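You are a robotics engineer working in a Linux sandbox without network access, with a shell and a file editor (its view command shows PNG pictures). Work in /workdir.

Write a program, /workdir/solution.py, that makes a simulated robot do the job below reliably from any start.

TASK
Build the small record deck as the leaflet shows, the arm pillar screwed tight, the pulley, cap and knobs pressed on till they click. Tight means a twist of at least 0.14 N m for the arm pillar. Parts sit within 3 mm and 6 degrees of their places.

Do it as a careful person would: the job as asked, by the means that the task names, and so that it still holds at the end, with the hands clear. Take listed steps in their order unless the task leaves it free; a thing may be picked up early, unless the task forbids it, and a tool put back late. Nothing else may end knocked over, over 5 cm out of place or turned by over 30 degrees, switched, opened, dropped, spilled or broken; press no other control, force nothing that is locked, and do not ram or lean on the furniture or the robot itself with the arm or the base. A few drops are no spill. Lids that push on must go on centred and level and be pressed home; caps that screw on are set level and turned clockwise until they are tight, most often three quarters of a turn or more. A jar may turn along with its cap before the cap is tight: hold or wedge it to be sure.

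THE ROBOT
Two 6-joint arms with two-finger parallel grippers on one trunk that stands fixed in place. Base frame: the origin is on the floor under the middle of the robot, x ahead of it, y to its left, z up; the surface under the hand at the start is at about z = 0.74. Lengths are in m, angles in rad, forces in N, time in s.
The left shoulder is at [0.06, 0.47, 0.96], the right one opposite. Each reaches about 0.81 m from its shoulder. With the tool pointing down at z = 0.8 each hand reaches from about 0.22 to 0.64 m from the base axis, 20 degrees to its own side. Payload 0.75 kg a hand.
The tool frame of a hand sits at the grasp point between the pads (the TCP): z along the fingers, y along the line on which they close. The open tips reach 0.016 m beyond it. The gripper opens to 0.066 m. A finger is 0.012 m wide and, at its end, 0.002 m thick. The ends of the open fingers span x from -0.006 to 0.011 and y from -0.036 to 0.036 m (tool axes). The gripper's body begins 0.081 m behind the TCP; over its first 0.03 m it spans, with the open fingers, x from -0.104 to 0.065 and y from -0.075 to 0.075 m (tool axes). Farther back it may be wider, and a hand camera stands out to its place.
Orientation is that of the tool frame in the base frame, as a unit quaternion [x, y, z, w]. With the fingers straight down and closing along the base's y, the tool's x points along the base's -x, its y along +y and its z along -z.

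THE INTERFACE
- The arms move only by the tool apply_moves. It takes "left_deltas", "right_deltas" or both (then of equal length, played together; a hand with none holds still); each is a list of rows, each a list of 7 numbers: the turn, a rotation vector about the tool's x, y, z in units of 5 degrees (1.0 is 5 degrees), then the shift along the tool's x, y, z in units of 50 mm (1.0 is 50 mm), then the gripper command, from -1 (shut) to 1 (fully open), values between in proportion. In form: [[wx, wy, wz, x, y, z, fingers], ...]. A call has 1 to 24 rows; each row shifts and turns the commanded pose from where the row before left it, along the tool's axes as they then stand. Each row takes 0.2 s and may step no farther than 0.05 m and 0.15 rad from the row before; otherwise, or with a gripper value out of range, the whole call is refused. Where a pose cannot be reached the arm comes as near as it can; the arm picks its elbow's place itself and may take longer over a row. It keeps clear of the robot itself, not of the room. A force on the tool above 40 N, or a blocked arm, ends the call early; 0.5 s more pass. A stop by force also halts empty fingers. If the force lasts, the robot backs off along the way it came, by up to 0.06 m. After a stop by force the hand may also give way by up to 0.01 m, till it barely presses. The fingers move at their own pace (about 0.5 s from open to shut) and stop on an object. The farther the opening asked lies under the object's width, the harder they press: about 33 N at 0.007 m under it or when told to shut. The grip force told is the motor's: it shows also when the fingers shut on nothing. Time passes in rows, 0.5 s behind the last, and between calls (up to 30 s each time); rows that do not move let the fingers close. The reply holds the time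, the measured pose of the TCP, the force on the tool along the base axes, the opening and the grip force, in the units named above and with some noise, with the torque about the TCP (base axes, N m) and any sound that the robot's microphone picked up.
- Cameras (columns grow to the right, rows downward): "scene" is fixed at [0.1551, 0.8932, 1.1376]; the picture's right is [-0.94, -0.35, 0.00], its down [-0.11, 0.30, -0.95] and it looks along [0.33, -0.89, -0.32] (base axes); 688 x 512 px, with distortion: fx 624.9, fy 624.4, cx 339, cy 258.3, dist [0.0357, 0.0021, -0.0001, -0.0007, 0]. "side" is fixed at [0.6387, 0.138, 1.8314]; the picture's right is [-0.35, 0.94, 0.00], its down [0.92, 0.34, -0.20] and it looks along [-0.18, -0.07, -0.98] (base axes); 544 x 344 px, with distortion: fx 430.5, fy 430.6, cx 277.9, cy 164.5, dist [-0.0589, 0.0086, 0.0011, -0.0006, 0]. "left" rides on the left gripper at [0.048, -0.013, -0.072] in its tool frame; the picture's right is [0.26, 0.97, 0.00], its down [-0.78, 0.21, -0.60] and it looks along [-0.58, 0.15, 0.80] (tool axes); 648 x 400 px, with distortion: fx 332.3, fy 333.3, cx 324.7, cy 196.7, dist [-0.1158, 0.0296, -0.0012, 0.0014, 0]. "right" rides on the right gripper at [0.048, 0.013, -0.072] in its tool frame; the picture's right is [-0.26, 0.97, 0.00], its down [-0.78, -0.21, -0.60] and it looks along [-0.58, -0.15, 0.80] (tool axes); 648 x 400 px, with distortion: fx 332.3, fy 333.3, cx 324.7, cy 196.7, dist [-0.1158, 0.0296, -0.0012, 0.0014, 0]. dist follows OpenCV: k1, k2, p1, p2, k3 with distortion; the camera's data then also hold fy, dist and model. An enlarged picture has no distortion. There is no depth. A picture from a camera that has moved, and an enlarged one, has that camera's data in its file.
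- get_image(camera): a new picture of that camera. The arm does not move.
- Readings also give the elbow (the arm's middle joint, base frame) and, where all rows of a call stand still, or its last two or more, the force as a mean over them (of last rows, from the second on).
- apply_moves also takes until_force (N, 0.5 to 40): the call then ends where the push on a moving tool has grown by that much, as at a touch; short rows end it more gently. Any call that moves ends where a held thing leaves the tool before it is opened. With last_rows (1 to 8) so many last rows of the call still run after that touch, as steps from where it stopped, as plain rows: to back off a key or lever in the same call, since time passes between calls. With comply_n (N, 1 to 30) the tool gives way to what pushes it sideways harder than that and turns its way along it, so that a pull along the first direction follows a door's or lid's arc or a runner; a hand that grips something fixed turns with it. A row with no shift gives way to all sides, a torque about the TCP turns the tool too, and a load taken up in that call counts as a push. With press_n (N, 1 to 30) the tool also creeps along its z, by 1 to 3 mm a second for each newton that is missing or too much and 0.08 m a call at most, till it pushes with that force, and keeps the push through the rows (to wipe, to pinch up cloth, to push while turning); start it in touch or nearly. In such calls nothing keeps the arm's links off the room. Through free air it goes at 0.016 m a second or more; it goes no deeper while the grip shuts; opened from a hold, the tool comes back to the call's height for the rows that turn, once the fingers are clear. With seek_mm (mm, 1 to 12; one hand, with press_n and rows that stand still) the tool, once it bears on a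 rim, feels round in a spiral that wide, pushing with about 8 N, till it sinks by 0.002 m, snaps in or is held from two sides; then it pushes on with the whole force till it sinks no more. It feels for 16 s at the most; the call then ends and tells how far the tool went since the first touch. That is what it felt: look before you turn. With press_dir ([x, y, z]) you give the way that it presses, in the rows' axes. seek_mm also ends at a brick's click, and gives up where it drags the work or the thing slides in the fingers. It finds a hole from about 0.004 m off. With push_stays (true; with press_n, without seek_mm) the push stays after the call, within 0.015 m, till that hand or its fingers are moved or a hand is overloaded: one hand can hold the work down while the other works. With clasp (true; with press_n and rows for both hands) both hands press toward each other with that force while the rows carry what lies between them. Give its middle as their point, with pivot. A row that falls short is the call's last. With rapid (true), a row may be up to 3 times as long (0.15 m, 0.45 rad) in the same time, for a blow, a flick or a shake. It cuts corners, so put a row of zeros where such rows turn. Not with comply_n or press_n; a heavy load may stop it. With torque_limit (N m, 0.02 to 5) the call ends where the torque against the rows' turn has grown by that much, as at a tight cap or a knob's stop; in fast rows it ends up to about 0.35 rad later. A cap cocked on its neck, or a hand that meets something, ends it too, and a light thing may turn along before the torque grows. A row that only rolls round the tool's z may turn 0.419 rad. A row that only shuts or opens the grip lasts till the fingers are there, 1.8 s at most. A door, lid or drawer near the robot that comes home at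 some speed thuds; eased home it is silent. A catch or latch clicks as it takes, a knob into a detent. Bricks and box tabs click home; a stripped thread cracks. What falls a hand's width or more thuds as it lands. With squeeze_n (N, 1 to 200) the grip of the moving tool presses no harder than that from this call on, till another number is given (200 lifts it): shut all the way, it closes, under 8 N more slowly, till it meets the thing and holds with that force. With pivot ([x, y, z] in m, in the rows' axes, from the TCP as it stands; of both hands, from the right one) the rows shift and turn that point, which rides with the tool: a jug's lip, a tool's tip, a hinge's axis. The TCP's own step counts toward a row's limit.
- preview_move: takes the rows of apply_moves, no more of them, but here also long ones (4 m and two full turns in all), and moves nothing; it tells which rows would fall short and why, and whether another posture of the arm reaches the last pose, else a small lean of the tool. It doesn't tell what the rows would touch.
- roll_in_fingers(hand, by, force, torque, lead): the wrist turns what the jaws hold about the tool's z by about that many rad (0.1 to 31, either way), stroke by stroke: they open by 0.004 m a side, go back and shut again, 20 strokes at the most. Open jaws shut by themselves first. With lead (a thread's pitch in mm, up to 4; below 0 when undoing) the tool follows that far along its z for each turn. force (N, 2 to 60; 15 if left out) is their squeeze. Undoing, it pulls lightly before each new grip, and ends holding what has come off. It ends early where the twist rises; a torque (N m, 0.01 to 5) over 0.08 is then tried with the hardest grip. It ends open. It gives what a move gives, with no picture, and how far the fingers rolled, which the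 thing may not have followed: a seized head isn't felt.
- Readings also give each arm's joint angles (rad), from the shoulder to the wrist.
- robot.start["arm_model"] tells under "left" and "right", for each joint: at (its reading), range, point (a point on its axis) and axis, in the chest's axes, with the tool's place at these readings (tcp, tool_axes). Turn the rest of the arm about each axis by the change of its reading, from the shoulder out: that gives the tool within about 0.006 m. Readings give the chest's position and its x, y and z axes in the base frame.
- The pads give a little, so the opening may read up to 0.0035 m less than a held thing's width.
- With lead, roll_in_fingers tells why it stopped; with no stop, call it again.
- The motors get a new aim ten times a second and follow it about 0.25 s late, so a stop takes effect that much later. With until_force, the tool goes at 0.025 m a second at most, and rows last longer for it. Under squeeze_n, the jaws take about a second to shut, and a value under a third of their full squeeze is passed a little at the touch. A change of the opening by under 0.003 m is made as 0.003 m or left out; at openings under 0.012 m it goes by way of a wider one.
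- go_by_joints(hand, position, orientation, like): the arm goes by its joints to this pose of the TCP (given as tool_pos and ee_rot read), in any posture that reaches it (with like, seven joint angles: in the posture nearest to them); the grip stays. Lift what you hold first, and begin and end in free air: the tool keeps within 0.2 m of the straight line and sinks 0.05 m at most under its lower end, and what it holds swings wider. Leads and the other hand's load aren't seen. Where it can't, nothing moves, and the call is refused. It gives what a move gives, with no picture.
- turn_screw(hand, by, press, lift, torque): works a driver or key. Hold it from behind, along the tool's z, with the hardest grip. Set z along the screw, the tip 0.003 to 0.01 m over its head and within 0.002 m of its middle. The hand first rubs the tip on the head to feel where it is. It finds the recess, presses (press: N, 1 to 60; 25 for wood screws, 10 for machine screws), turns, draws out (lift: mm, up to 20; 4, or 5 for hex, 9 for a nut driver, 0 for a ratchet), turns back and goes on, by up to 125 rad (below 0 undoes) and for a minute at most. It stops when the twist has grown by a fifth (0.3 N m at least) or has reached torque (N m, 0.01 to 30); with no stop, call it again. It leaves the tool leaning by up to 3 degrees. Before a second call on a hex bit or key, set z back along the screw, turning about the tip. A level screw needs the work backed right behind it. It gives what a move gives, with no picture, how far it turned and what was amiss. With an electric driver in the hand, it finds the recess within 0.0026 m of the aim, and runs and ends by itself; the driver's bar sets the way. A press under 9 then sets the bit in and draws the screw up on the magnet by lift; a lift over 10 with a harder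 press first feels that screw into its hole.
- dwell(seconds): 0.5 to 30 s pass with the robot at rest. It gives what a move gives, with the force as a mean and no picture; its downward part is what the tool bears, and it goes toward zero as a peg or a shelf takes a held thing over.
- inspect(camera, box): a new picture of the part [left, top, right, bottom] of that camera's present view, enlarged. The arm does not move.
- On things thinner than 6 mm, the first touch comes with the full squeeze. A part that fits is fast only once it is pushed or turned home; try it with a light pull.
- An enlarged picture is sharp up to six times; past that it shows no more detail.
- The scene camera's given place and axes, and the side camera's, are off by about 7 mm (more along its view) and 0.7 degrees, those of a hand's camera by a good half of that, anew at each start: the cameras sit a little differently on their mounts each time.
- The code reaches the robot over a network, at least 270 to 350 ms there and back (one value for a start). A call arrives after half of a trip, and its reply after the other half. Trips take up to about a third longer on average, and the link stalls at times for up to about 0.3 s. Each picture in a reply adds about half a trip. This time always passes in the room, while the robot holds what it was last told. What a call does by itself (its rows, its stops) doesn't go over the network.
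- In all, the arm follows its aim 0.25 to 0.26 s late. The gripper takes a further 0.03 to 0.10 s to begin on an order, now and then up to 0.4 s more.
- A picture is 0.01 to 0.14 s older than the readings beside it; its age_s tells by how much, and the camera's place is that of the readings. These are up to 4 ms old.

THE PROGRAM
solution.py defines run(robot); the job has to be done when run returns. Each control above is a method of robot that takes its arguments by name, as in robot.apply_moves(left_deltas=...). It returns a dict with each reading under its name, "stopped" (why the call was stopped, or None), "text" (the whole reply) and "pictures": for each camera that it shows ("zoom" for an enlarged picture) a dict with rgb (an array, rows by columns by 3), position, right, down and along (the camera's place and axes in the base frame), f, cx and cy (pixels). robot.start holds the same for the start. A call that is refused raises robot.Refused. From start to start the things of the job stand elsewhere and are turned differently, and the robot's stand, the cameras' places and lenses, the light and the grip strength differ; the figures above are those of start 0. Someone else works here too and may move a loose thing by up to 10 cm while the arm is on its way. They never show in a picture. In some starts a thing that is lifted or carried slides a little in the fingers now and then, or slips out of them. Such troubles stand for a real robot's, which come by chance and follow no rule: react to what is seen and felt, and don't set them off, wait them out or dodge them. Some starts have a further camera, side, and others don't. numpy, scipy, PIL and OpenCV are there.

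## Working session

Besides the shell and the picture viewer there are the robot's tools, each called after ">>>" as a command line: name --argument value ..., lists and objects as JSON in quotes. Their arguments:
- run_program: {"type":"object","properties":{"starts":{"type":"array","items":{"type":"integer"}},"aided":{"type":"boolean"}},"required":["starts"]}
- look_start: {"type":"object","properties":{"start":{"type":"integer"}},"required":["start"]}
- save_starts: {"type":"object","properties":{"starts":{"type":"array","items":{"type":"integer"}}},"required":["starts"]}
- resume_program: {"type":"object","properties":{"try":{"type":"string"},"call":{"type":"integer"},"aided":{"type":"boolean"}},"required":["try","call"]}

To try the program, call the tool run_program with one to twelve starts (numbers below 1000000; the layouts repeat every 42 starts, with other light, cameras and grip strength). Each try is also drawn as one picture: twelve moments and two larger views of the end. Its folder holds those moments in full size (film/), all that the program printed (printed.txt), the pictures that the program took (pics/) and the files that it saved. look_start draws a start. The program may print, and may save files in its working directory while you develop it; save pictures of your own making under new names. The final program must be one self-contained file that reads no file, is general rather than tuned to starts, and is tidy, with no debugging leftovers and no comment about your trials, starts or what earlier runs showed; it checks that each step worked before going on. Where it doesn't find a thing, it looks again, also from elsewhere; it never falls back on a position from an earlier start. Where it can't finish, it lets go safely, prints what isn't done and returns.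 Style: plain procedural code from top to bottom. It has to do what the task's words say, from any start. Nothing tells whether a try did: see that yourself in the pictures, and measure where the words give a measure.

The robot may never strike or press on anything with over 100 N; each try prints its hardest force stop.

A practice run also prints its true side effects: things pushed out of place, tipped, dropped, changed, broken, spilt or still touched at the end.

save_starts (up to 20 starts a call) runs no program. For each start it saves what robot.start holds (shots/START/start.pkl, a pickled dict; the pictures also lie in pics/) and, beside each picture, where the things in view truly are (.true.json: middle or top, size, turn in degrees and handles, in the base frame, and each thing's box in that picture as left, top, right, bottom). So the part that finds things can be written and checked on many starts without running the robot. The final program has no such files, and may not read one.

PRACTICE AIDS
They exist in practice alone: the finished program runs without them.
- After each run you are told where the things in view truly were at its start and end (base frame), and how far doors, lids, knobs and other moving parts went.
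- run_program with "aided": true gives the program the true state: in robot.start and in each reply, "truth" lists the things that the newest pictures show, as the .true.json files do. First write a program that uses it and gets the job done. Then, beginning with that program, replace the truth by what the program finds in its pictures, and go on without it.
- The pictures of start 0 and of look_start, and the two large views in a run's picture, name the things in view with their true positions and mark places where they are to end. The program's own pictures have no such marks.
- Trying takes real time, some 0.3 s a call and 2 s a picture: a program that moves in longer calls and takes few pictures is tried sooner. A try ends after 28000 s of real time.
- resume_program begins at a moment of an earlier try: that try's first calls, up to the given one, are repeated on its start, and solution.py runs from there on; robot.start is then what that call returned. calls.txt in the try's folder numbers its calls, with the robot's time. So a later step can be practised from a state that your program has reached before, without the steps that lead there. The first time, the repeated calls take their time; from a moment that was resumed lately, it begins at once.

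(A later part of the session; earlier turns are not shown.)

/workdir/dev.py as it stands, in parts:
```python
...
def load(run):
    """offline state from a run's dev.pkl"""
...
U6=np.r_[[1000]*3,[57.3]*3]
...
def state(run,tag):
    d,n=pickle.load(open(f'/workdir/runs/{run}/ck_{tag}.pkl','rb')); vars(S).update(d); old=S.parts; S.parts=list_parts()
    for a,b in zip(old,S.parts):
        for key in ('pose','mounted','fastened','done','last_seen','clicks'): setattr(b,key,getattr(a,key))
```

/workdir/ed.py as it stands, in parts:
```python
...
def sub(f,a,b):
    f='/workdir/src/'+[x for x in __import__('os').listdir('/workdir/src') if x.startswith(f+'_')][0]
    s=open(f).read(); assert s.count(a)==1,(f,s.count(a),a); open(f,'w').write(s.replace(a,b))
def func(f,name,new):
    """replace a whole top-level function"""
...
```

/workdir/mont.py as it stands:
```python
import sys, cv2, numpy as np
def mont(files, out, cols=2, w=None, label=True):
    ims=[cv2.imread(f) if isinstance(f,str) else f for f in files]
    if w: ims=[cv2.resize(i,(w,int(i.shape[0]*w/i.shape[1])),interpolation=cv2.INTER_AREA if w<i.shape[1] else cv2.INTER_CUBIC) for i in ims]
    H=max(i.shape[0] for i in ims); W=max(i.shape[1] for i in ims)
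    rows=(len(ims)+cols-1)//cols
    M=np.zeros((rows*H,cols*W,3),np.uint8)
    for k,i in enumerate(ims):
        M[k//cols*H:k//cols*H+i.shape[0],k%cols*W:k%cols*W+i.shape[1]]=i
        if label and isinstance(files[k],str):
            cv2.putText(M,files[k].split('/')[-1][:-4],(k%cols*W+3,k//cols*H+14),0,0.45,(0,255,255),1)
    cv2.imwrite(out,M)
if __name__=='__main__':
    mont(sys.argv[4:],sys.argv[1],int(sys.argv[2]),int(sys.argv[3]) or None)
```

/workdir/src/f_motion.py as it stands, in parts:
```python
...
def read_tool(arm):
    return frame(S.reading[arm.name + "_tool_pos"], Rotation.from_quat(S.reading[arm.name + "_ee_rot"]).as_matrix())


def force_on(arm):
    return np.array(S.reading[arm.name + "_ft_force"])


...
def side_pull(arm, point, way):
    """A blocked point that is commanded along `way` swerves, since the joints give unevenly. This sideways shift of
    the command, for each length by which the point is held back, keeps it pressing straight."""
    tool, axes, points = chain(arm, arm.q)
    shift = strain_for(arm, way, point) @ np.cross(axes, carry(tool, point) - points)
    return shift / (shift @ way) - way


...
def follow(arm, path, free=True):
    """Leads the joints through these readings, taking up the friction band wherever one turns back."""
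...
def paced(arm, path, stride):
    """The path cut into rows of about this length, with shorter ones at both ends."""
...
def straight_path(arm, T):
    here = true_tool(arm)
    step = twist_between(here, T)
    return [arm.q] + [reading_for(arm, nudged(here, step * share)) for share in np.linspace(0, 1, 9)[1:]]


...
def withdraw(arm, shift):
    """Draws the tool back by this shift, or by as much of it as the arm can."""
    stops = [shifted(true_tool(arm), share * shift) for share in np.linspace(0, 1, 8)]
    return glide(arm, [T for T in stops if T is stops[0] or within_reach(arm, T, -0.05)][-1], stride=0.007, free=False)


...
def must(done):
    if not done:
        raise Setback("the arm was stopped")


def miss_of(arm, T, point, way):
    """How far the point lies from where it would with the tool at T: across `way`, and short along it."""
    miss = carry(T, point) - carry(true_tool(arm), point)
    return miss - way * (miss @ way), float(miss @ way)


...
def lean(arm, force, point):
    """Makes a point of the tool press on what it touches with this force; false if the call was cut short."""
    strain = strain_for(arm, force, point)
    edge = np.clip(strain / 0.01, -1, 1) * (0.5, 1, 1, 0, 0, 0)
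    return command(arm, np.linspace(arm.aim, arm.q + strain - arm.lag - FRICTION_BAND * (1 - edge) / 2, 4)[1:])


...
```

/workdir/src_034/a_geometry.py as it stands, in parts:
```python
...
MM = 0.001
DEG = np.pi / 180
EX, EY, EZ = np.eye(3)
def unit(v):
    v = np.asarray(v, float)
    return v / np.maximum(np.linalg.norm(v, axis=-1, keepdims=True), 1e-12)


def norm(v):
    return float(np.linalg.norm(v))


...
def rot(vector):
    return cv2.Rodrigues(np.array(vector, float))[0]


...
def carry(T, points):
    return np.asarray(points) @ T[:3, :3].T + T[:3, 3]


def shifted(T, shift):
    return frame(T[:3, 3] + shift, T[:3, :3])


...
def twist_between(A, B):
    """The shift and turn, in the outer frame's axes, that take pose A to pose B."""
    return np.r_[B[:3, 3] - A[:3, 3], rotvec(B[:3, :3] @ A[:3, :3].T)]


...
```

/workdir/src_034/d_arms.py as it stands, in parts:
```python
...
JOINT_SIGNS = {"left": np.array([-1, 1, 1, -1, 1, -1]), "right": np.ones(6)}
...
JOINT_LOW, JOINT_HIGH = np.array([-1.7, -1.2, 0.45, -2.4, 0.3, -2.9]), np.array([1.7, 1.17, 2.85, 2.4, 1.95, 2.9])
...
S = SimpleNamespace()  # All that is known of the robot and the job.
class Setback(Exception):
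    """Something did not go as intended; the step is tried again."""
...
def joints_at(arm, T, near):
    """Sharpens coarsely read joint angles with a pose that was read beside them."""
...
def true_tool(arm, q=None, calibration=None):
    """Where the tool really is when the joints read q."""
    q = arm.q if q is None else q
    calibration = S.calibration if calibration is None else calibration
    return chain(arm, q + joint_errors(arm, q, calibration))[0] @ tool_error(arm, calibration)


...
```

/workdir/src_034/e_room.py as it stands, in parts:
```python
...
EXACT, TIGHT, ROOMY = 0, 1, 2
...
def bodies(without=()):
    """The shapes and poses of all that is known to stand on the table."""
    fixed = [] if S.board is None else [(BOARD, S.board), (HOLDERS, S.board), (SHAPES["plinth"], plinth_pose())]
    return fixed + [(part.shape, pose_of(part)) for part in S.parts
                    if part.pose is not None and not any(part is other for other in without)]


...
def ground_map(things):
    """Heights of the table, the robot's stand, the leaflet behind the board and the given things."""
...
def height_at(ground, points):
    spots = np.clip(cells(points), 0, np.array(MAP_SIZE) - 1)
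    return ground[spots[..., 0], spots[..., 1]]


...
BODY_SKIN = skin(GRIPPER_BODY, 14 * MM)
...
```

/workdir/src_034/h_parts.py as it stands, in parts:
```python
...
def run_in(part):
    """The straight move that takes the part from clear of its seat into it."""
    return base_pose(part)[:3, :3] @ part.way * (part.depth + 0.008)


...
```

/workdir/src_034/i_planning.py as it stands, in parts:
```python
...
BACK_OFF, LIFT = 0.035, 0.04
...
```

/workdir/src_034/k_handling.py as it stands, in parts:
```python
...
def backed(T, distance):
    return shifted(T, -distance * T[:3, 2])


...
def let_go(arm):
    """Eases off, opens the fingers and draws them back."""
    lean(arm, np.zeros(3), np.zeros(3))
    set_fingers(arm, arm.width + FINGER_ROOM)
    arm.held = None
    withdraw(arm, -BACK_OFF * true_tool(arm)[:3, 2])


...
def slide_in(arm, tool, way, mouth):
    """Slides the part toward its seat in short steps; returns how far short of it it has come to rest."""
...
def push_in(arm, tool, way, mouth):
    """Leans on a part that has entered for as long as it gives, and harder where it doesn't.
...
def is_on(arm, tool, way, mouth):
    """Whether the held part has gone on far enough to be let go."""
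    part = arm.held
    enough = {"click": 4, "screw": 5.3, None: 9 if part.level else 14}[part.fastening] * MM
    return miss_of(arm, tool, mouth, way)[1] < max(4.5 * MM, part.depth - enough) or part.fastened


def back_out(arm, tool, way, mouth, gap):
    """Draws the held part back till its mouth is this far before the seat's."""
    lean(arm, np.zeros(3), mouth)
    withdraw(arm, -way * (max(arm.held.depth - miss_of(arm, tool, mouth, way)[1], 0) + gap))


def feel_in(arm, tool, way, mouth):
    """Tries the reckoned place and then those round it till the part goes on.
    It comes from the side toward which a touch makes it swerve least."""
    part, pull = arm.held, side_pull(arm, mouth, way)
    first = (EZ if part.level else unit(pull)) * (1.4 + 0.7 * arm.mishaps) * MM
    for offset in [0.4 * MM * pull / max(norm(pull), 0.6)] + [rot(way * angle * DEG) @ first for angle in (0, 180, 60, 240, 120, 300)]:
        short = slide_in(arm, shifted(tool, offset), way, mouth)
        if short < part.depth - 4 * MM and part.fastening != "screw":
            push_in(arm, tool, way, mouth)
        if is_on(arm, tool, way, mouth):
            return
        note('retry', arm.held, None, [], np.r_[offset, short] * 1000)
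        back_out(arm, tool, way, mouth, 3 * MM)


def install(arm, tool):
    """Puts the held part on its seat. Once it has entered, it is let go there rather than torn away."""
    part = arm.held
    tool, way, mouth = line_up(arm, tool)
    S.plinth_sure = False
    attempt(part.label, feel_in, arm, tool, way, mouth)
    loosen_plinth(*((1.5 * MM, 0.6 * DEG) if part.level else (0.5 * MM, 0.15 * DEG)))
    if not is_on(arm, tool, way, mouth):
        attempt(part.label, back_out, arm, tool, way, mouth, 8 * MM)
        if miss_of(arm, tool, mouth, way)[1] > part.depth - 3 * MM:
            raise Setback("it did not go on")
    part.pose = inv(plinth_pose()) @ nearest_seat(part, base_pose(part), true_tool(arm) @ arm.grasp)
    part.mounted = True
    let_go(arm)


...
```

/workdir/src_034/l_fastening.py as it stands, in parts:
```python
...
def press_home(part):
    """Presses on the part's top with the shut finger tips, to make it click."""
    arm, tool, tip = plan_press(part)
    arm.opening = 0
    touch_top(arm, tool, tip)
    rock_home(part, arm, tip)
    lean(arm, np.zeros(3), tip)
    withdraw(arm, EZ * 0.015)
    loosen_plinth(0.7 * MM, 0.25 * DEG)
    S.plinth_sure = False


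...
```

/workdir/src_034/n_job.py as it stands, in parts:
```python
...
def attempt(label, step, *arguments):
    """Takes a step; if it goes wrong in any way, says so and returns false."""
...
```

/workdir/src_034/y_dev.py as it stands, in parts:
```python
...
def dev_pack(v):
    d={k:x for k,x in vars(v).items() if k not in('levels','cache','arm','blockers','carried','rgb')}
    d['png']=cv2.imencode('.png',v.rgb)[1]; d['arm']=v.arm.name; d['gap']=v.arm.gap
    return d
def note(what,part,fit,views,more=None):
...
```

```bash
cd /workdir && ls runs/035_start42/n | grep jpg | sed -n '12,40p' | tr '\n' ' '; W=170 ./lg 035_start42 1idler 2spindle | sed -n '118,200p' | grep -v "plinth edge"; python3 mont.py tmp/a.png 2 1300 runs/035_start42/n/05[1-6]*.jpg runs/035_start42/film/*0[6-9]*
```

```text
026_plinth_plinth0.jpg 027_measure_pulley0.jpg 038_plinth_plinth0.jpg 039_measure_pulley0.jpg 042_examine_idler0.jpg 042_examine_idler1.jpg 044_measure_idler0.jpg 049_measure_idler0.jpg 050_measure_idler0.jpg 051_measure_idler0.jpg 052_measure_idler0.jpg 053_plinth_plinth0.jpg 054_plinth_plinth0.jpg 055_measure_idler0.jpg 056_measure_idler0.jpg 169_plinth_plinth0.jpg 170_plinth_plinth0.jpg 171_plinth_plinth0.jpg 172_plinth_plinth0.jpg 173_plinth_plinth0.jpg 174_plinth_plinth0.jpg 175_plinth_plinth0.jpg 177_measure_idler0.jpg 178_measure_idler0.jpg 179_plinth_plinth0.jpg 180_plinth_plinth0.jpg 181_measure_idler0.jpg 182_measure_idler0.jpg 213_plinth_plinth0.jpg 256 #158 close plinth [-2.09 -0.95 0. 4.2]
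257 #159 close plinth [-1.89 -1.24 0. 4.77]
258 #160 close plinth [-1.8 -1.33 0. 5.19]
259 #161 close plinth [-1.44 -1.22 0. 6.07]
260 #162 close plinth [-1.52 -1.28 0. 7.04]
261 #163 close plinth [-1.09 -1.14 0. 8.35]
262 #164 close plinth [1.15 2.35 -0. 9.52]
264 #165 slide idler [23.28 26.82 -0.32 3.77 -0. -1.7 2.8 18.7]
264 #166 close plinth [-0.32 3.77 -0. 12.82]
264 #167 SETBACK plinth idler wheel: something is in the way
266 #168 SETBACK plinth idler wheel: it did not go on
282 #176 board plinth [1.61 -0.69 -0.27 0. 0. 0.04]
286 #177 measure idler merit 0.74 edge 0.82 n 473 moved [-0.06 0.07 0.29 0.43 -0.17 -0.05] 
286 #178 measure idler merit 0.74 edge 0.83 n 472 moved [-0.05 0.08 0.29 0.46 -0.24 -0.09] 
289 #181 measure idler merit 0.69 edge 0.77 n 247 moved [0.14 0.13 -0.02 -0.05 -0.05 0.06] 
289 #182 measure idler merit 0.69 edge 0.77 n 246 moved [0.16 0.15 -0. 0. -0.12 0.12] 
289 #183 close plinth [1.79 0. -0. -1.51]
290 #184 close plinth [1.83 -0.18 -0. -0.92]
291 #185 close plinth [1.25 1.81 -0. 2.62]
292 #186 close plinth [-0.22 0.06 0. 2.6]
293 #187 close plinth [-0.52 0.33 0. 2.86]
294 #188 close plinth [0.43 -0.51 -0. 0.88]
295 #189 close plinth [0.32 -0.68 0. 0.59]
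296 #190 close plinth [0.79 -0.81 -0. -0.91]
298 #191 slide idler [10.99 13.67 0.93 0.42 -0. 6.4 -4. -1.1]
298 #192 close plinth [0.93 0.42 -0. -0.33]
299 #193 close plinth [1.51 0.48 -0. -1.09]
300 #194 close plinth [0.64 -0.13 -0. -0.68]
301 #195 close plinth [-1.34 0.01 0. 2.09]
302 #196 close plinth [-1.28 0.32 0. 2.57]
303 #197 close plinth [-0.54 -0.9 0. 0.24]
304 #198 close plinth [-0.15 -0.94 0. -0.72]
305 #199 close plinth [0.02 -0.98 0. -1.07]
307 #200 slide idler [15.53 15.74 0.08 1. -0. 6.1 -4.1 -1.7]
307 #201 close plinth [0.08 1. -0. 1.74]
308 #202 close plinth [1.08 1.26 -0. 0.74]
309 #203 close plinth [-0.31 -0.43 0. 0.62]
310 #204 slide idler [12.62 15.66 -0.88 0.14 0. 3.7 -2.8 0.1]
311 #205 slide idler [10.62 12.86 -0.5 0.24 0. -6.9 5.7 2.9]
312 #206 slide idler [8.62 10.46 -0.11 0.11 0. 2.9 -1.6 1.2]
313 #207 slide idler [6.62 8.75 -0.38 0.12 0. 0.4 -0.5 1.8]
314 #208 slide idler [0.62 4.21 -0.5 0.14 0. 0.2 -0.2 2.2]
315 #209 slide idler [-3. 1.71 -0.86 0.03 0. -0.2 -0.1 5.8]
316 #210 lean idler [1.86 4.3 -3. 13.4 -0.]
317 #211 lean idler [1.77 3.3 -5.2 14. -0.]
318 #212 lean idler [1.67 4.3 -6.2 15.7 -0.]
326 #214 measure idler merit 0.70 edge 0.87 n 462 moved [0.11 0.03 -0.21 0.07 -0.27 -0.] 
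326 #215 seated idler [-66.12 48.21 2.99]
326 #216 error idler [-0.21 0.09 0.28]
```

View /workdir/tmp/a.png

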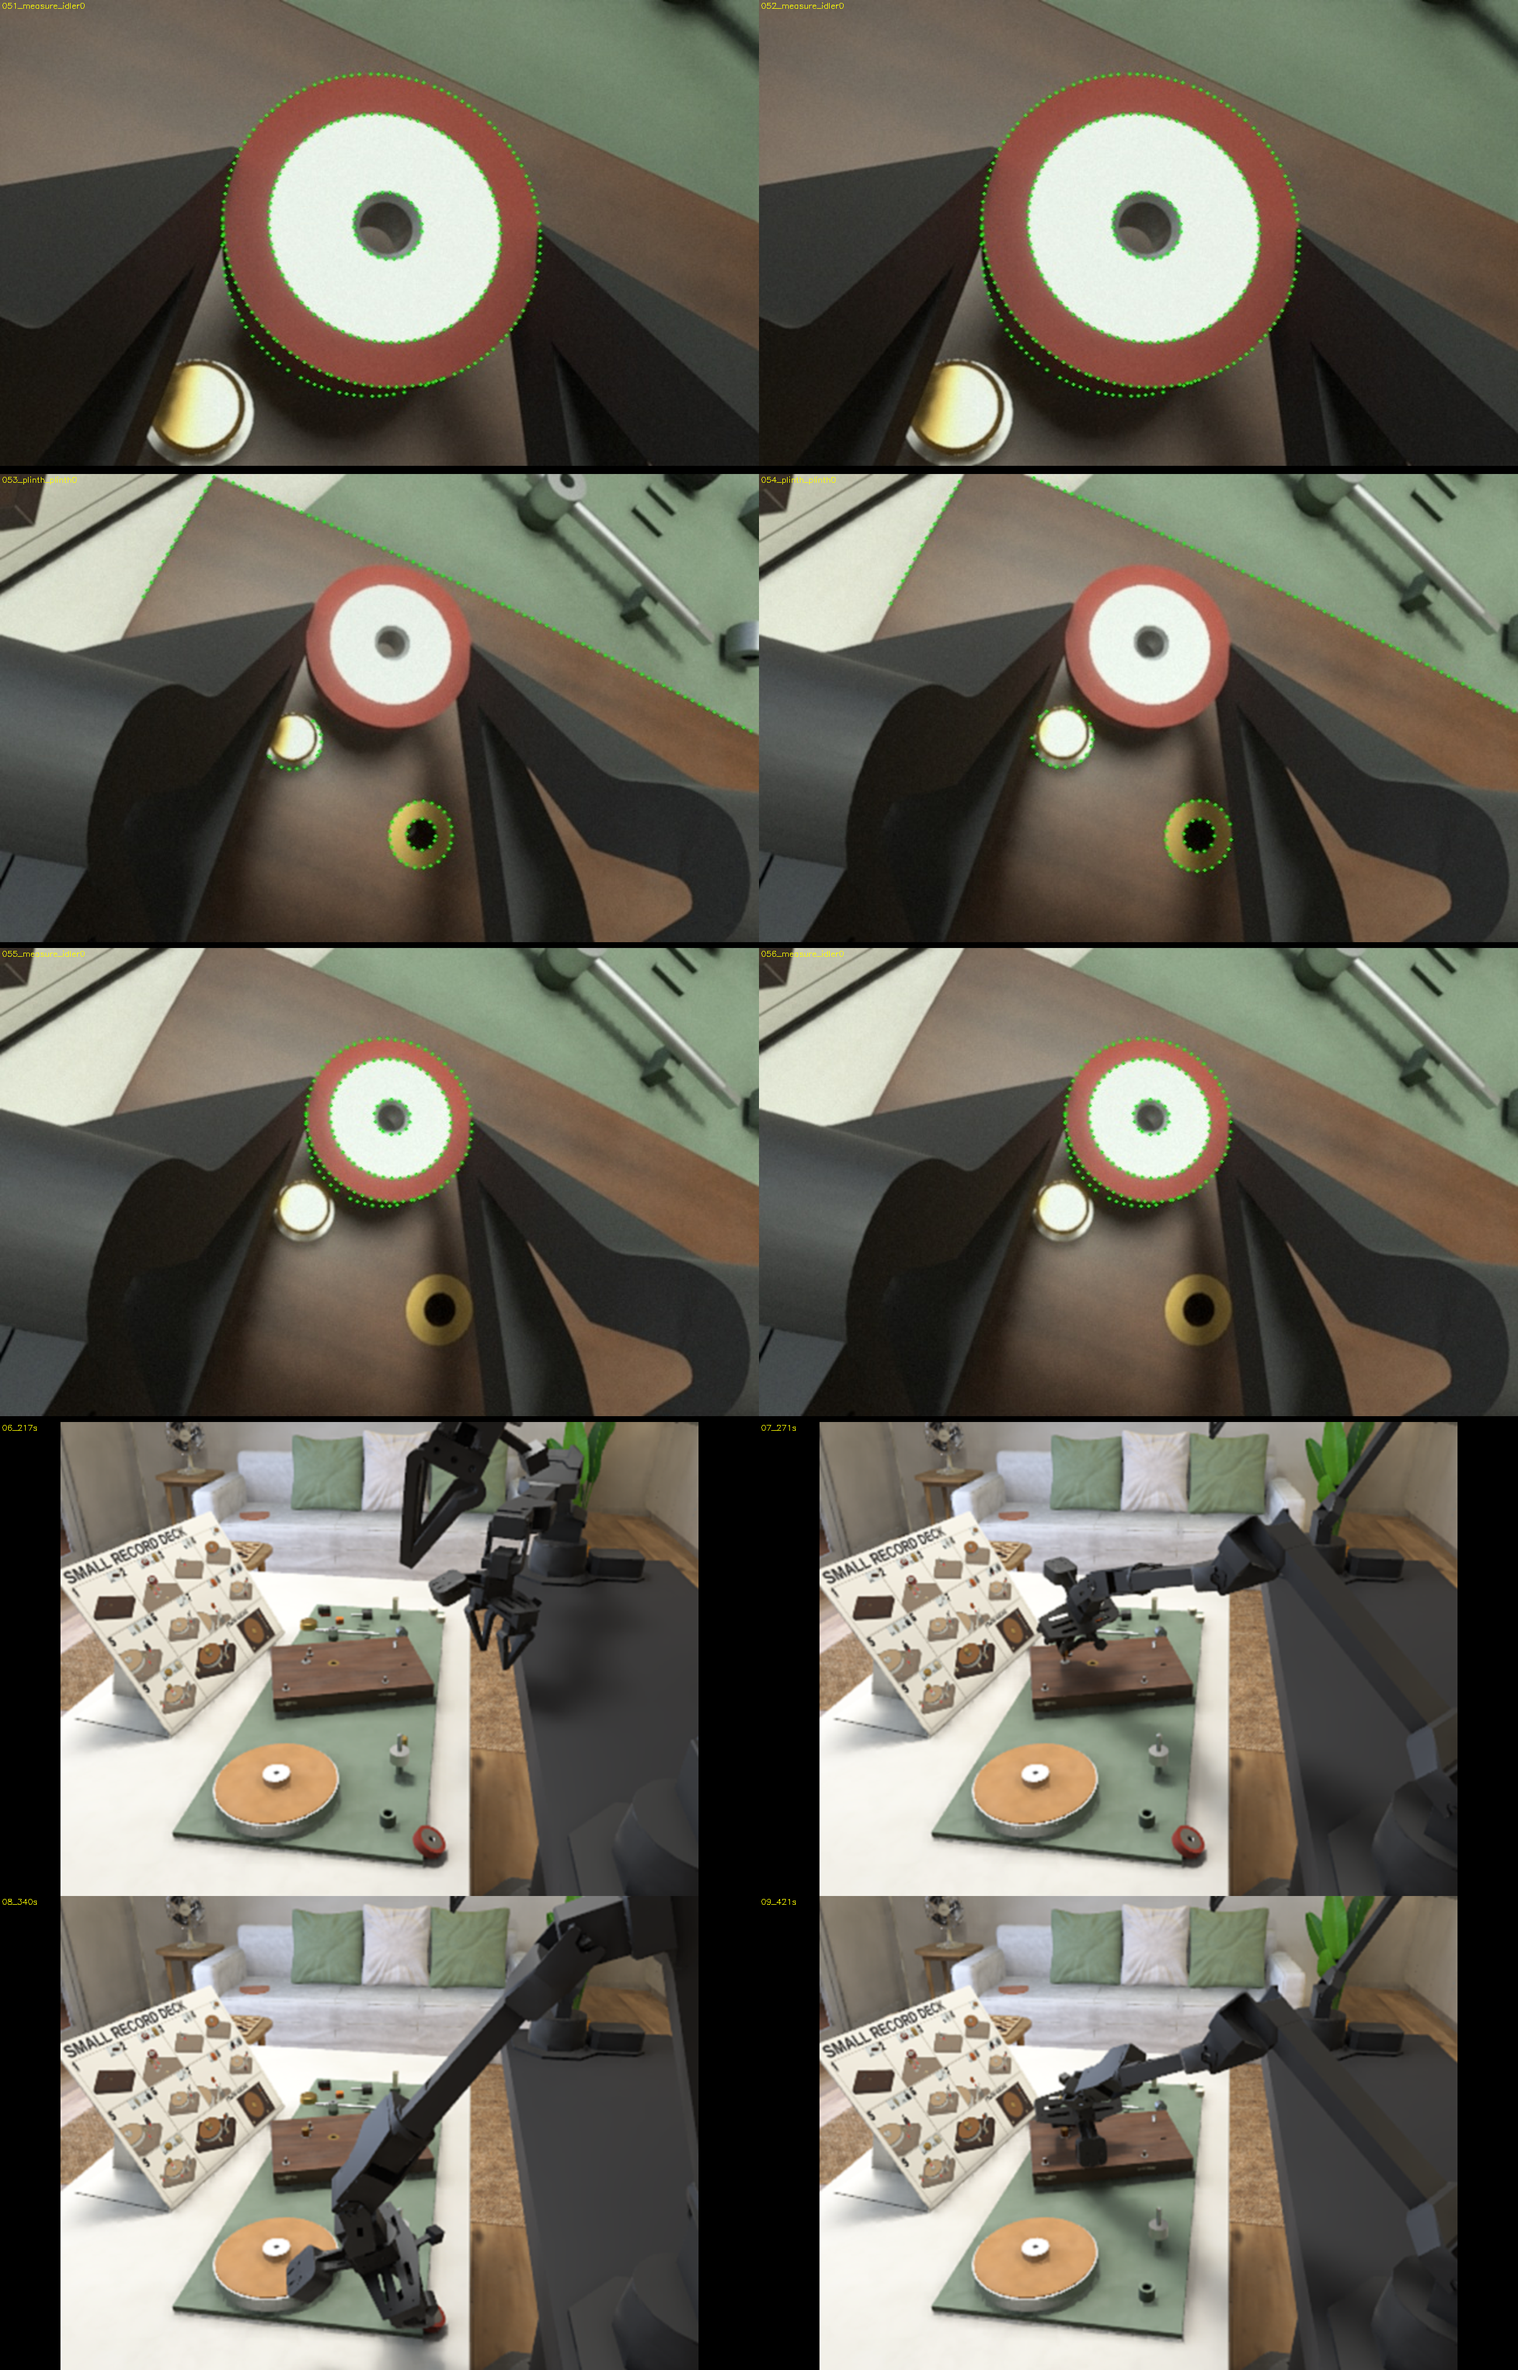

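```bash
cd /workdir && cat > exp/dr.py <<'EOF'
# dr.py RUN TAG a b step: orientation drift and body clearance of the moving hand
from dev import *
run,tag=sys.argv[1:3]; a,b,st=map(int,sys.argv[3:6]); state(run,tag)
calls=pickle.load(open(f'runs/{run}/calls.pkl','rb')); ground=ground_map(bodies()); first=None
for i in range(a,b,st):
    n,k,r=calls[i-1]
    if n!='apply_moves': continue
    arm=S.arms['right_deltas' in k]; S.reading=r
    arm.q=joints_at(arm, read_tool(arm), np.delete(r[arm.name + "_joint angles"], 2) * JOINT_SIGNS[arm.name]); T=true_tool(arm)
    first=T if first is None else first
    P=carry(T,BODY_SKIN); c=P[:,2]-height_at(ground[EXACT],P)
    print(i,arm.q,'drift',twist_between(first,T)*U6,'body clear %.1f at'%(c.min()*1000),BODY_SKIN[c.argmin()]*1000,force_on(arm),np.array(r[arm.name+'_moment']))
EOF
./py exp/dr.py 035_start42 1idler 152 268 5 | sed -E 's/ +/ /g'
```

```text
Traceback (most recent call last):
  File "/workdir/exp/dr.py", line 3, in <module>
    run,tag=sys.argv[1:3]; a,b,st=map(int,sys.argv[3:6]); state(run,tag)
                                                          ~~~~~^^^^^^^^^
  File "/workdir/dev.py", line 69, in state
    for key in ('pose','mounted','fastened','done','last_seen','clicks'): setattr(b,key,getattr(a,key))
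                                                                                        ~~~~~~~^^^^^^^
AttributeError: 'types.SimpleNamespace' object has no attribute 'clicks'
```

```bash
cd /workdir && sed -i "s/,'last_seen','clicks'): setattr/,'last_seen'): setattr/" dev.py && ./py exp/dr.py 035_start42 1idler 152 268 5 | sed -E 's/ +/ /g; s/([0-9]\.[0-9]{2})[0-9]/\1/g'
```

```text
152 [-0.67 1.01 0.92 -0.64 0.53 -2.36] drift [0. 0. 0. 0. 0. 0.] body clear 37.8 at [-89.7 -20.8 -99. ] [-8.3 4.5 1.2] [-0.02 -0.02 -0.01]
157 [-0.67 1.03 0.89 -0.64 0.53 -2.35] drift [ 2.43 -0.62 -6.08 -0.09 -0.01 -0.05] body clear 31.4 at [-89.7 -26. -99. ] [-3.8 2.4 1.4] [ 0.08 0.1 -0.1 ]
162 [-0.67 1.03 0.91 -0.66 0.52 -2.33] drift [ 2.26 0.04 -8.39 -0.21 -0.23 -0.03] body clear 28.7 at [-89.7 -26. -99. ] [ 6.2 -5.5 -6.4] [-0.1 -0.12 0.1 ]
167 [-0.67 1.02 0.92 -0.65 0.53 -2.34] drift [ 0.45 0.39 -3.35 -0.05 -0.09 -0.07] body clear 34.2 at [-89.7 -26. -99. ] [-1.4 0.5 -3.2] [ 0. -0.01 0. ]
172 [-0.67 1.01 0.94 -0.70 0.49 -2.28] drift [ 1.98 -0.70 -2.31 -1.25 -1.27 -0.10] body clear 31.7 at [-89.7 -26. -99. ] [ 4.6 -3.3 -0.5] [ 0.05 0.08 -0.12]
177 [-0.67 1.00 0.97 -0.77 0.45 -2.20] drift [ 1.75 -1.30 -1.39 -2.29 -2.83 -0.33] body clear 28.5 at [-89.7 26. -99. ] [ 7.2 -3.7 -1.2] [ 0.07 0.1 -0.1 ]
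182 [-0.67 1.00 0.98 -0.83 0.43 -2.14 ] drift [ 2.02 -0.55 -4.32 -2.81 -3.44 -0.64] body clear 23.7 at [-89.7 26. -99. ] [ 3.7 -2.4 1.1] [ 0.04 0.08 -0.09]
187 [-0.66 1.01 0.99 -0.85 0.43 -2.11] drift [ 2.56 -0.13 -7.11 -2.94 -3.59 -0.71] body clear 20.5 at [-89.7 26. -99. ] [1.2 0. 1.1] [ 0.06 -0.02 -0.02]
192 [-0.66 1.00 0.99 -0.82 0.45 -2.15 ] drift [ 1.28 1.12 -3.80 -2.45 -2.99 -0.91 ] body clear 25.6 at [-89.7 26. -99. ] [ 9. -6.8 -4.6] [ 0.05 0.13 -0.12]
197 [-0.66 0.99 1.00 -0.84 0.43 -2.12] drift [ 1.94 1.05 -2.86 -2.93 -3.56 -0.57] body clear 24.8 at [-89.7 26. -99. ] [ 7.9 -5.8 -2.5] [ 0.06 0.13 -0.12]
202 [-0.66 0.99 1.01 -0.87 0.42 -2.09] drift [ 1.56 0.87 -2.80 -3.21 -3.89 -0.85] body clear 23.9 at [-89.7 26. -99. ] [ 5.5 -3.6 -2.5] [ 0.08 0.1 -0.13]
207 [-0.66 0.99 1.02 -0.93 0.39 -2.03] drift [ 2.46 0.84 -5.07 -3.88 -4.76 -0.48] body clear 19.0 at [-89.7 26. -99. ] [ 3.2 -2.4 -1.9] [ 0.04 -0.07 0.04]
212 [-0.67 0.98 1.04 -0.95 0.38 -2.00] drift [ 0.46 -0.56 -1.35 -4.19 -5.25 -0.53] body clear 21.4 at [-89.7 26. -99. ] [-5.6 3.3 0.5] [-0.01 -0.04 0.07]
217 [-0.66 0.99 1.04 -1.03 0.37 -1.91] drift [ 0.78 -0.14 -5.71 -4.77 -5.80 -0.99] body clear 15.2 at [-89.7 26. -99. ] [-6.8 4.2 2.3] [ 0.06 0.02 -0.07]
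222 [-0.66 0.99 1.04 -1.04 0.36 -1.91] drift [ 2.03 0.21 -7.07 -4.93 -5.78 -0.54] body clear 13.6 at [-89.7 26. -99. ] [-3.1 5.6 2.7] [ 0.09 0.12 -0.16]
227 [-0.67 0.99 1.04 -1.02 0.36 -1.94] drift [ 1.84 -1.18 -6.31 -4.83 -5.90 -0.10] body clear 8.3 at [-100.71 26. -103.71] [4.3 1.3 0.7] [ 0.08 0.08 -0.1 ]
232 [-0.67 0.99 1.03 -0.97 0.38 -1.99] drift [-0.77 -2.31 -6.31 -4.19 -5.23 -0.67] body clear 10.6 at [-100.71 26. -103.71] [-5.1 2.2 0.5] [-0.04 -0.06 0.13]
237 [-0.67 0.99 1.04 -1.02 0.37 -1.94 ] drift [ 0.32 -0.25 -6.82 -4.65 -5.44 -0.76] body clear 14.9 at [-89.7 26. -99. ] [ 4.8 -4.3 -2.5] [ 0.04 0.07 -0.16]
242 [-0.67 0.99 1.07 -1.12 0.35 -1.83] drift [ 0.35 0.79 -7.00 -5.61 -6.31 -0.44] body clear 11.6 at [-89.7 26. -99. ] [ 6.9 -5.2 -4.1] [0.07 0. 0.06]
247 [-0.66 0.98 1.07 -1.13 0.36 -1.81] drift [ 2.36 2.32 -4.5 -5.85 -6.34 -0.77] body clear 13.7 at [-89.7 26. -99. ] [ 6. -3.8 -2.6] [ 0.01 0.06 -0.11]
252 [-0.66 0.98 1.08 -1.2 0.34 -1.75] drift [ 1.49 0.82 -4.27 -6.40 -7.02 -0.64] body clear 11.9 at [-89.7 26. -99. ] [ 3.3 -1.3 -1. ] [ 0. 0.1 -0.12]
257 [-0.66 0.97 1.10 -1.30 0.33 -1.65] drift [ 1.18 1.78 -1.78 -7.55 -7.39 -0.18] body clear 11.7 at [-89.7 26. -99. ] [ 7.7 -3.1 -1. ] [ 0.52 0.32 -0.37]
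262 [-0.67 0.96 1.13 -1.46 0.31 -1.50] drift [-2.14 -1.58 2.56 -8.77 -8.77 -0.08] body clear 4.9 at [-100.71 26. -103.71] [-6.2 9.3 12.1] [ 1.38 0.91 -0.23]
267 [-0.28 0.10 1.53 -0.58 1.00 -0.60] drift [-55.46 262.38 255.75 36.84 -54.63 -65.77] body clear 315.8 at [-18.11 75. -81. ] [ 7.8 -2.3 1.4] [-0.09 -0.12 0.1 ]
```

```bash
cd /workdir && grep -n "withdraw(" src/*.py && python3 - <<'EOF'
from ed import *
func('f','glide','''def out_of_range(path, slack):
    """Whether these joint readings jump, or end beyond the joints' usable ranges by more than the slack."""
    return ((path[-1] < JOINT_LOW - slack) | (path[-1] > JOINT_HIGH + slack / 2)).any() or np.abs(np.diff(path, axis=0)).max() > 0.5


def glide(arm, T, stride=0.012, free=True):
    """Takes the tool to T on a straight line; false if the call was cut short."""
    path = np.array(straight_path(arm, T))
    if out_of_range(path, 0.12):
        note('reach', None, None, [], (arm.name, path[0], path[-1], np.abs(np.diff(path, axis=0)).max(0), [f.name for f in traceback.extract_stack()[-5:]]))
        raise Setback("a pose is out of the arm's reach")
    return follow(arm, paced(arm, path, stride), free)
''')
func('f','withdraw','''def withdraw(arm, T):
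    """Draws the tool back to T, or as far toward it as the arm can."""
    path = np.array(straight_path(arm, T))
    while len(path) > 1 and out_of_range(path, 0.1):
        path = path[:-1]
    if len(path) > 1:
        follow(arm, paced(arm, path, 0.007), free=False)
''')
sub('k','withdraw(arm, -BACK_OFF * true_tool(arm)[:3, 2])','withdraw(arm, backed(true_tool(arm), BACK_OFF))')
sub('l','withdraw(arm, EZ * 0.015)','withdraw(arm, shifted(true_tool(arm), EZ * 0.015))')
func('k','back_out','''def back_out(arm, tool, way, mouth):
    """Draws the held part back from its seat and sets it straight again; false if it has not come clear."""
    lean(arm, np.zeros(3), mouth)
    across, short = miss_of(arm, tool, mouth, way)
    withdraw(arm, shifted(tool, -across - way * max(short, norm(run_in(arm.held)))))
    return miss_of(arm, tool, mouth, way)[1] > arm.held.depth
''')
func('k','feel_in','''def feel_in(arm, tool, way, mouth):
    """Tries the reckoned place and then those round it till the part goes on. It comes from the side toward which
    a touch makes it swerve least, and each time from above, so that the joints' play is taken up alike."""
    part, pull = arm.held, side_pull(arm, mouth, way)
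    first = (EZ if part.level else unit(pull)) * (1.4 + 0.7 * arm.mishaps) * MM
    offsets = [0.4 * MM * pull / max(norm(pull), 0.6)] + [rot(way * angle * DEG) @ first for angle in (0, 180, 60, 240, 120, 300)]
    for n, offset in enumerate(offsets):
        for height in (0.008, 0.002 * part.level) if n else ():
            must(glide(arm, shifted(tool, offset + EZ * height - run_in(part)), stride=0.006))
        short = slide_in(arm, shifted(tool, offset), way, mouth)
        if short < part.depth - 4 * MM and part.fastening != "screw":
            push_in(arm, tool, way, mouth)
        note('tried', arm.held, None, [], np.r_[offset * 1000, short * 1000, twist_between(true_tool(arm), tool)[3:] / DEG])
        if is_on(arm, tool, way, mouth) or not back_out(arm, tool, way, mouth):
            return
''')
sub('k','attempt(part.label, back_out, arm, tool, way, mouth, 8 * MM)','attempt(part.label, back_out, arm, tool, way, mouth)')
sub('y',"d['png']=cv2.imencode('.png',v.rgb)[1]","d['png']=cv2.imencode('.jpg',v.rgb,[cv2.IMWRITE_JPEG_QUALITY,95,cv2.IMWRITE_JPEG_SAMPLING_FACTOR,cv2.IMWRITE_JPEG_SAMPLING_FACTOR_444])[1]")
EOF
cat ed.py; grep -n "def install" -A18 src/k_handling.py; python3 -c "
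import cv2;print(cv2.IMWRITE_JPEG_SAMPLING_FACTOR_444)"; du -sm runs/035_start42/*; ls runs/035_start42/n | wc -l;  ls runs/035_start42/pics | wc -l
```

```text
src/f_motion.py:144:def withdraw(arm, shift):
src/k_handling.py:162:    withdraw(arm, -BACK_OFF * true_tool(arm)[:3, 2])
src/k_handling.py:323:    withdraw(arm, -way * (max(arm.held.depth - miss_of(arm, tool, mouth, way)[1], 0) + gap))
src/l_fastening.py:67:    withdraw(arm, EZ * 0.015)
import re
def sub(f,a,b):
    f='/workdir/src/'+[x for x in __import__('os').listdir('/workdir/src') if x.startswith(f+'_')][0]
    s=open(f).read(); assert s.count(a)==1,(f,s.count(a),a); open(f,'w').write(s.replace(a,b))
def func(f,name,new):
    """replace a whole top-level function"""
    f='/workdir/src/'+[x for x in __import__('os').listdir('/workdir/src') if x.startswith(f+'_')][0]
    s=open(f).read(); m=re.search(r'^def %s\(.*?(?=\n\n\n|\Z)'%name,s,re.S|re.M); assert m,name
    end=m.end()
    if not new: end=min(len(s),end+3)
    out=s[:m.start()]+new.strip('\n')+s[end:]
    open(f,'w').write(out.rstrip('\n')+'\n')
345:def install(arm, tool):
346-    """Puts the held part on its seat. Once it has entered, it is let go there rather than torn away."""
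347-    part = arm.held
348-    tool, way, mouth = line_up(arm, tool)
349-    S.plinth_sure = False
350-    attempt(part.label, feel_in, arm, tool, way, mouth)
351-    loosen_plinth(*((1.5 * MM, 0.6 * DEG) if part.level else (0.5 * MM, 0.15 * DEG)))
352-    if not is_on(arm, tool, way, mouth):
353-        attempt(part.label, back_out, arm, tool, way, mouth)
354-        if miss_of(arm, tool, mouth, way)[1] > part.depth - 3 * MM:
355-            raise Setback("it did not go on")
356-    part.pose = inv(plinth_pose()) @ nearest_seat(part, base_pose(part), true_tool(arm) @ arm.grasp)
357-    part.mounted = True
358-    let_go(arm)
359-
360-
361-def push_on(part, short):
362-    """Takes hold of a part that has stuck this far short of its seat and pushes it farther."""
363-    move, way = plan_pick(part, to_seat=False), unit(run_in(part))
1118481
2	runs/035_start42/calls.pkl
1	runs/035_start42/calls.txt
6	runs/035_start42/ck_0pulley.pkl
6	runs/035_start42/ck_1idler.pkl
6	runs/035_start42/ck_2spindle.pkl
13	runs/035_start42/dev.pkl
3	runs/035_start42/film
2	runs/035_start42/film.png
1	runs/035_start42/log.txt
32	runs/035_start42/n
25	runs/035_start42/pics
1	runs/035_start42/printed.txt
1	runs/035_start42/solution.py
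80
144
```

```bash
cd /workdir && ls && wc -l src/*.py && du -sh /workdir
```

```text
bundle.py
dev.py
ed.py
exp
final.py
lg
mk
mont.py
pics
py
runs
shots
solution.py
sq
src
src_028
src_029b
src_034
start0
tmp
    93 src/a_geometry.py
   181 src/b_shapes.py
   228 src/c_vision.py
   101 src/d_arms.py
    97 src/e_room.py
   273 src/f_motion.py
   332 src/g_looking.py
   114 src/h_parts.py
   140 src/i_planning.py
   211 src/j_finding.py
   397 src/k_handling.py
   120 src/l_fastening.py
   121 src/m_room.py
   192 src/n_job.py
    70 src/y_dev.py
  2670 total
1.3G	/workdir
```

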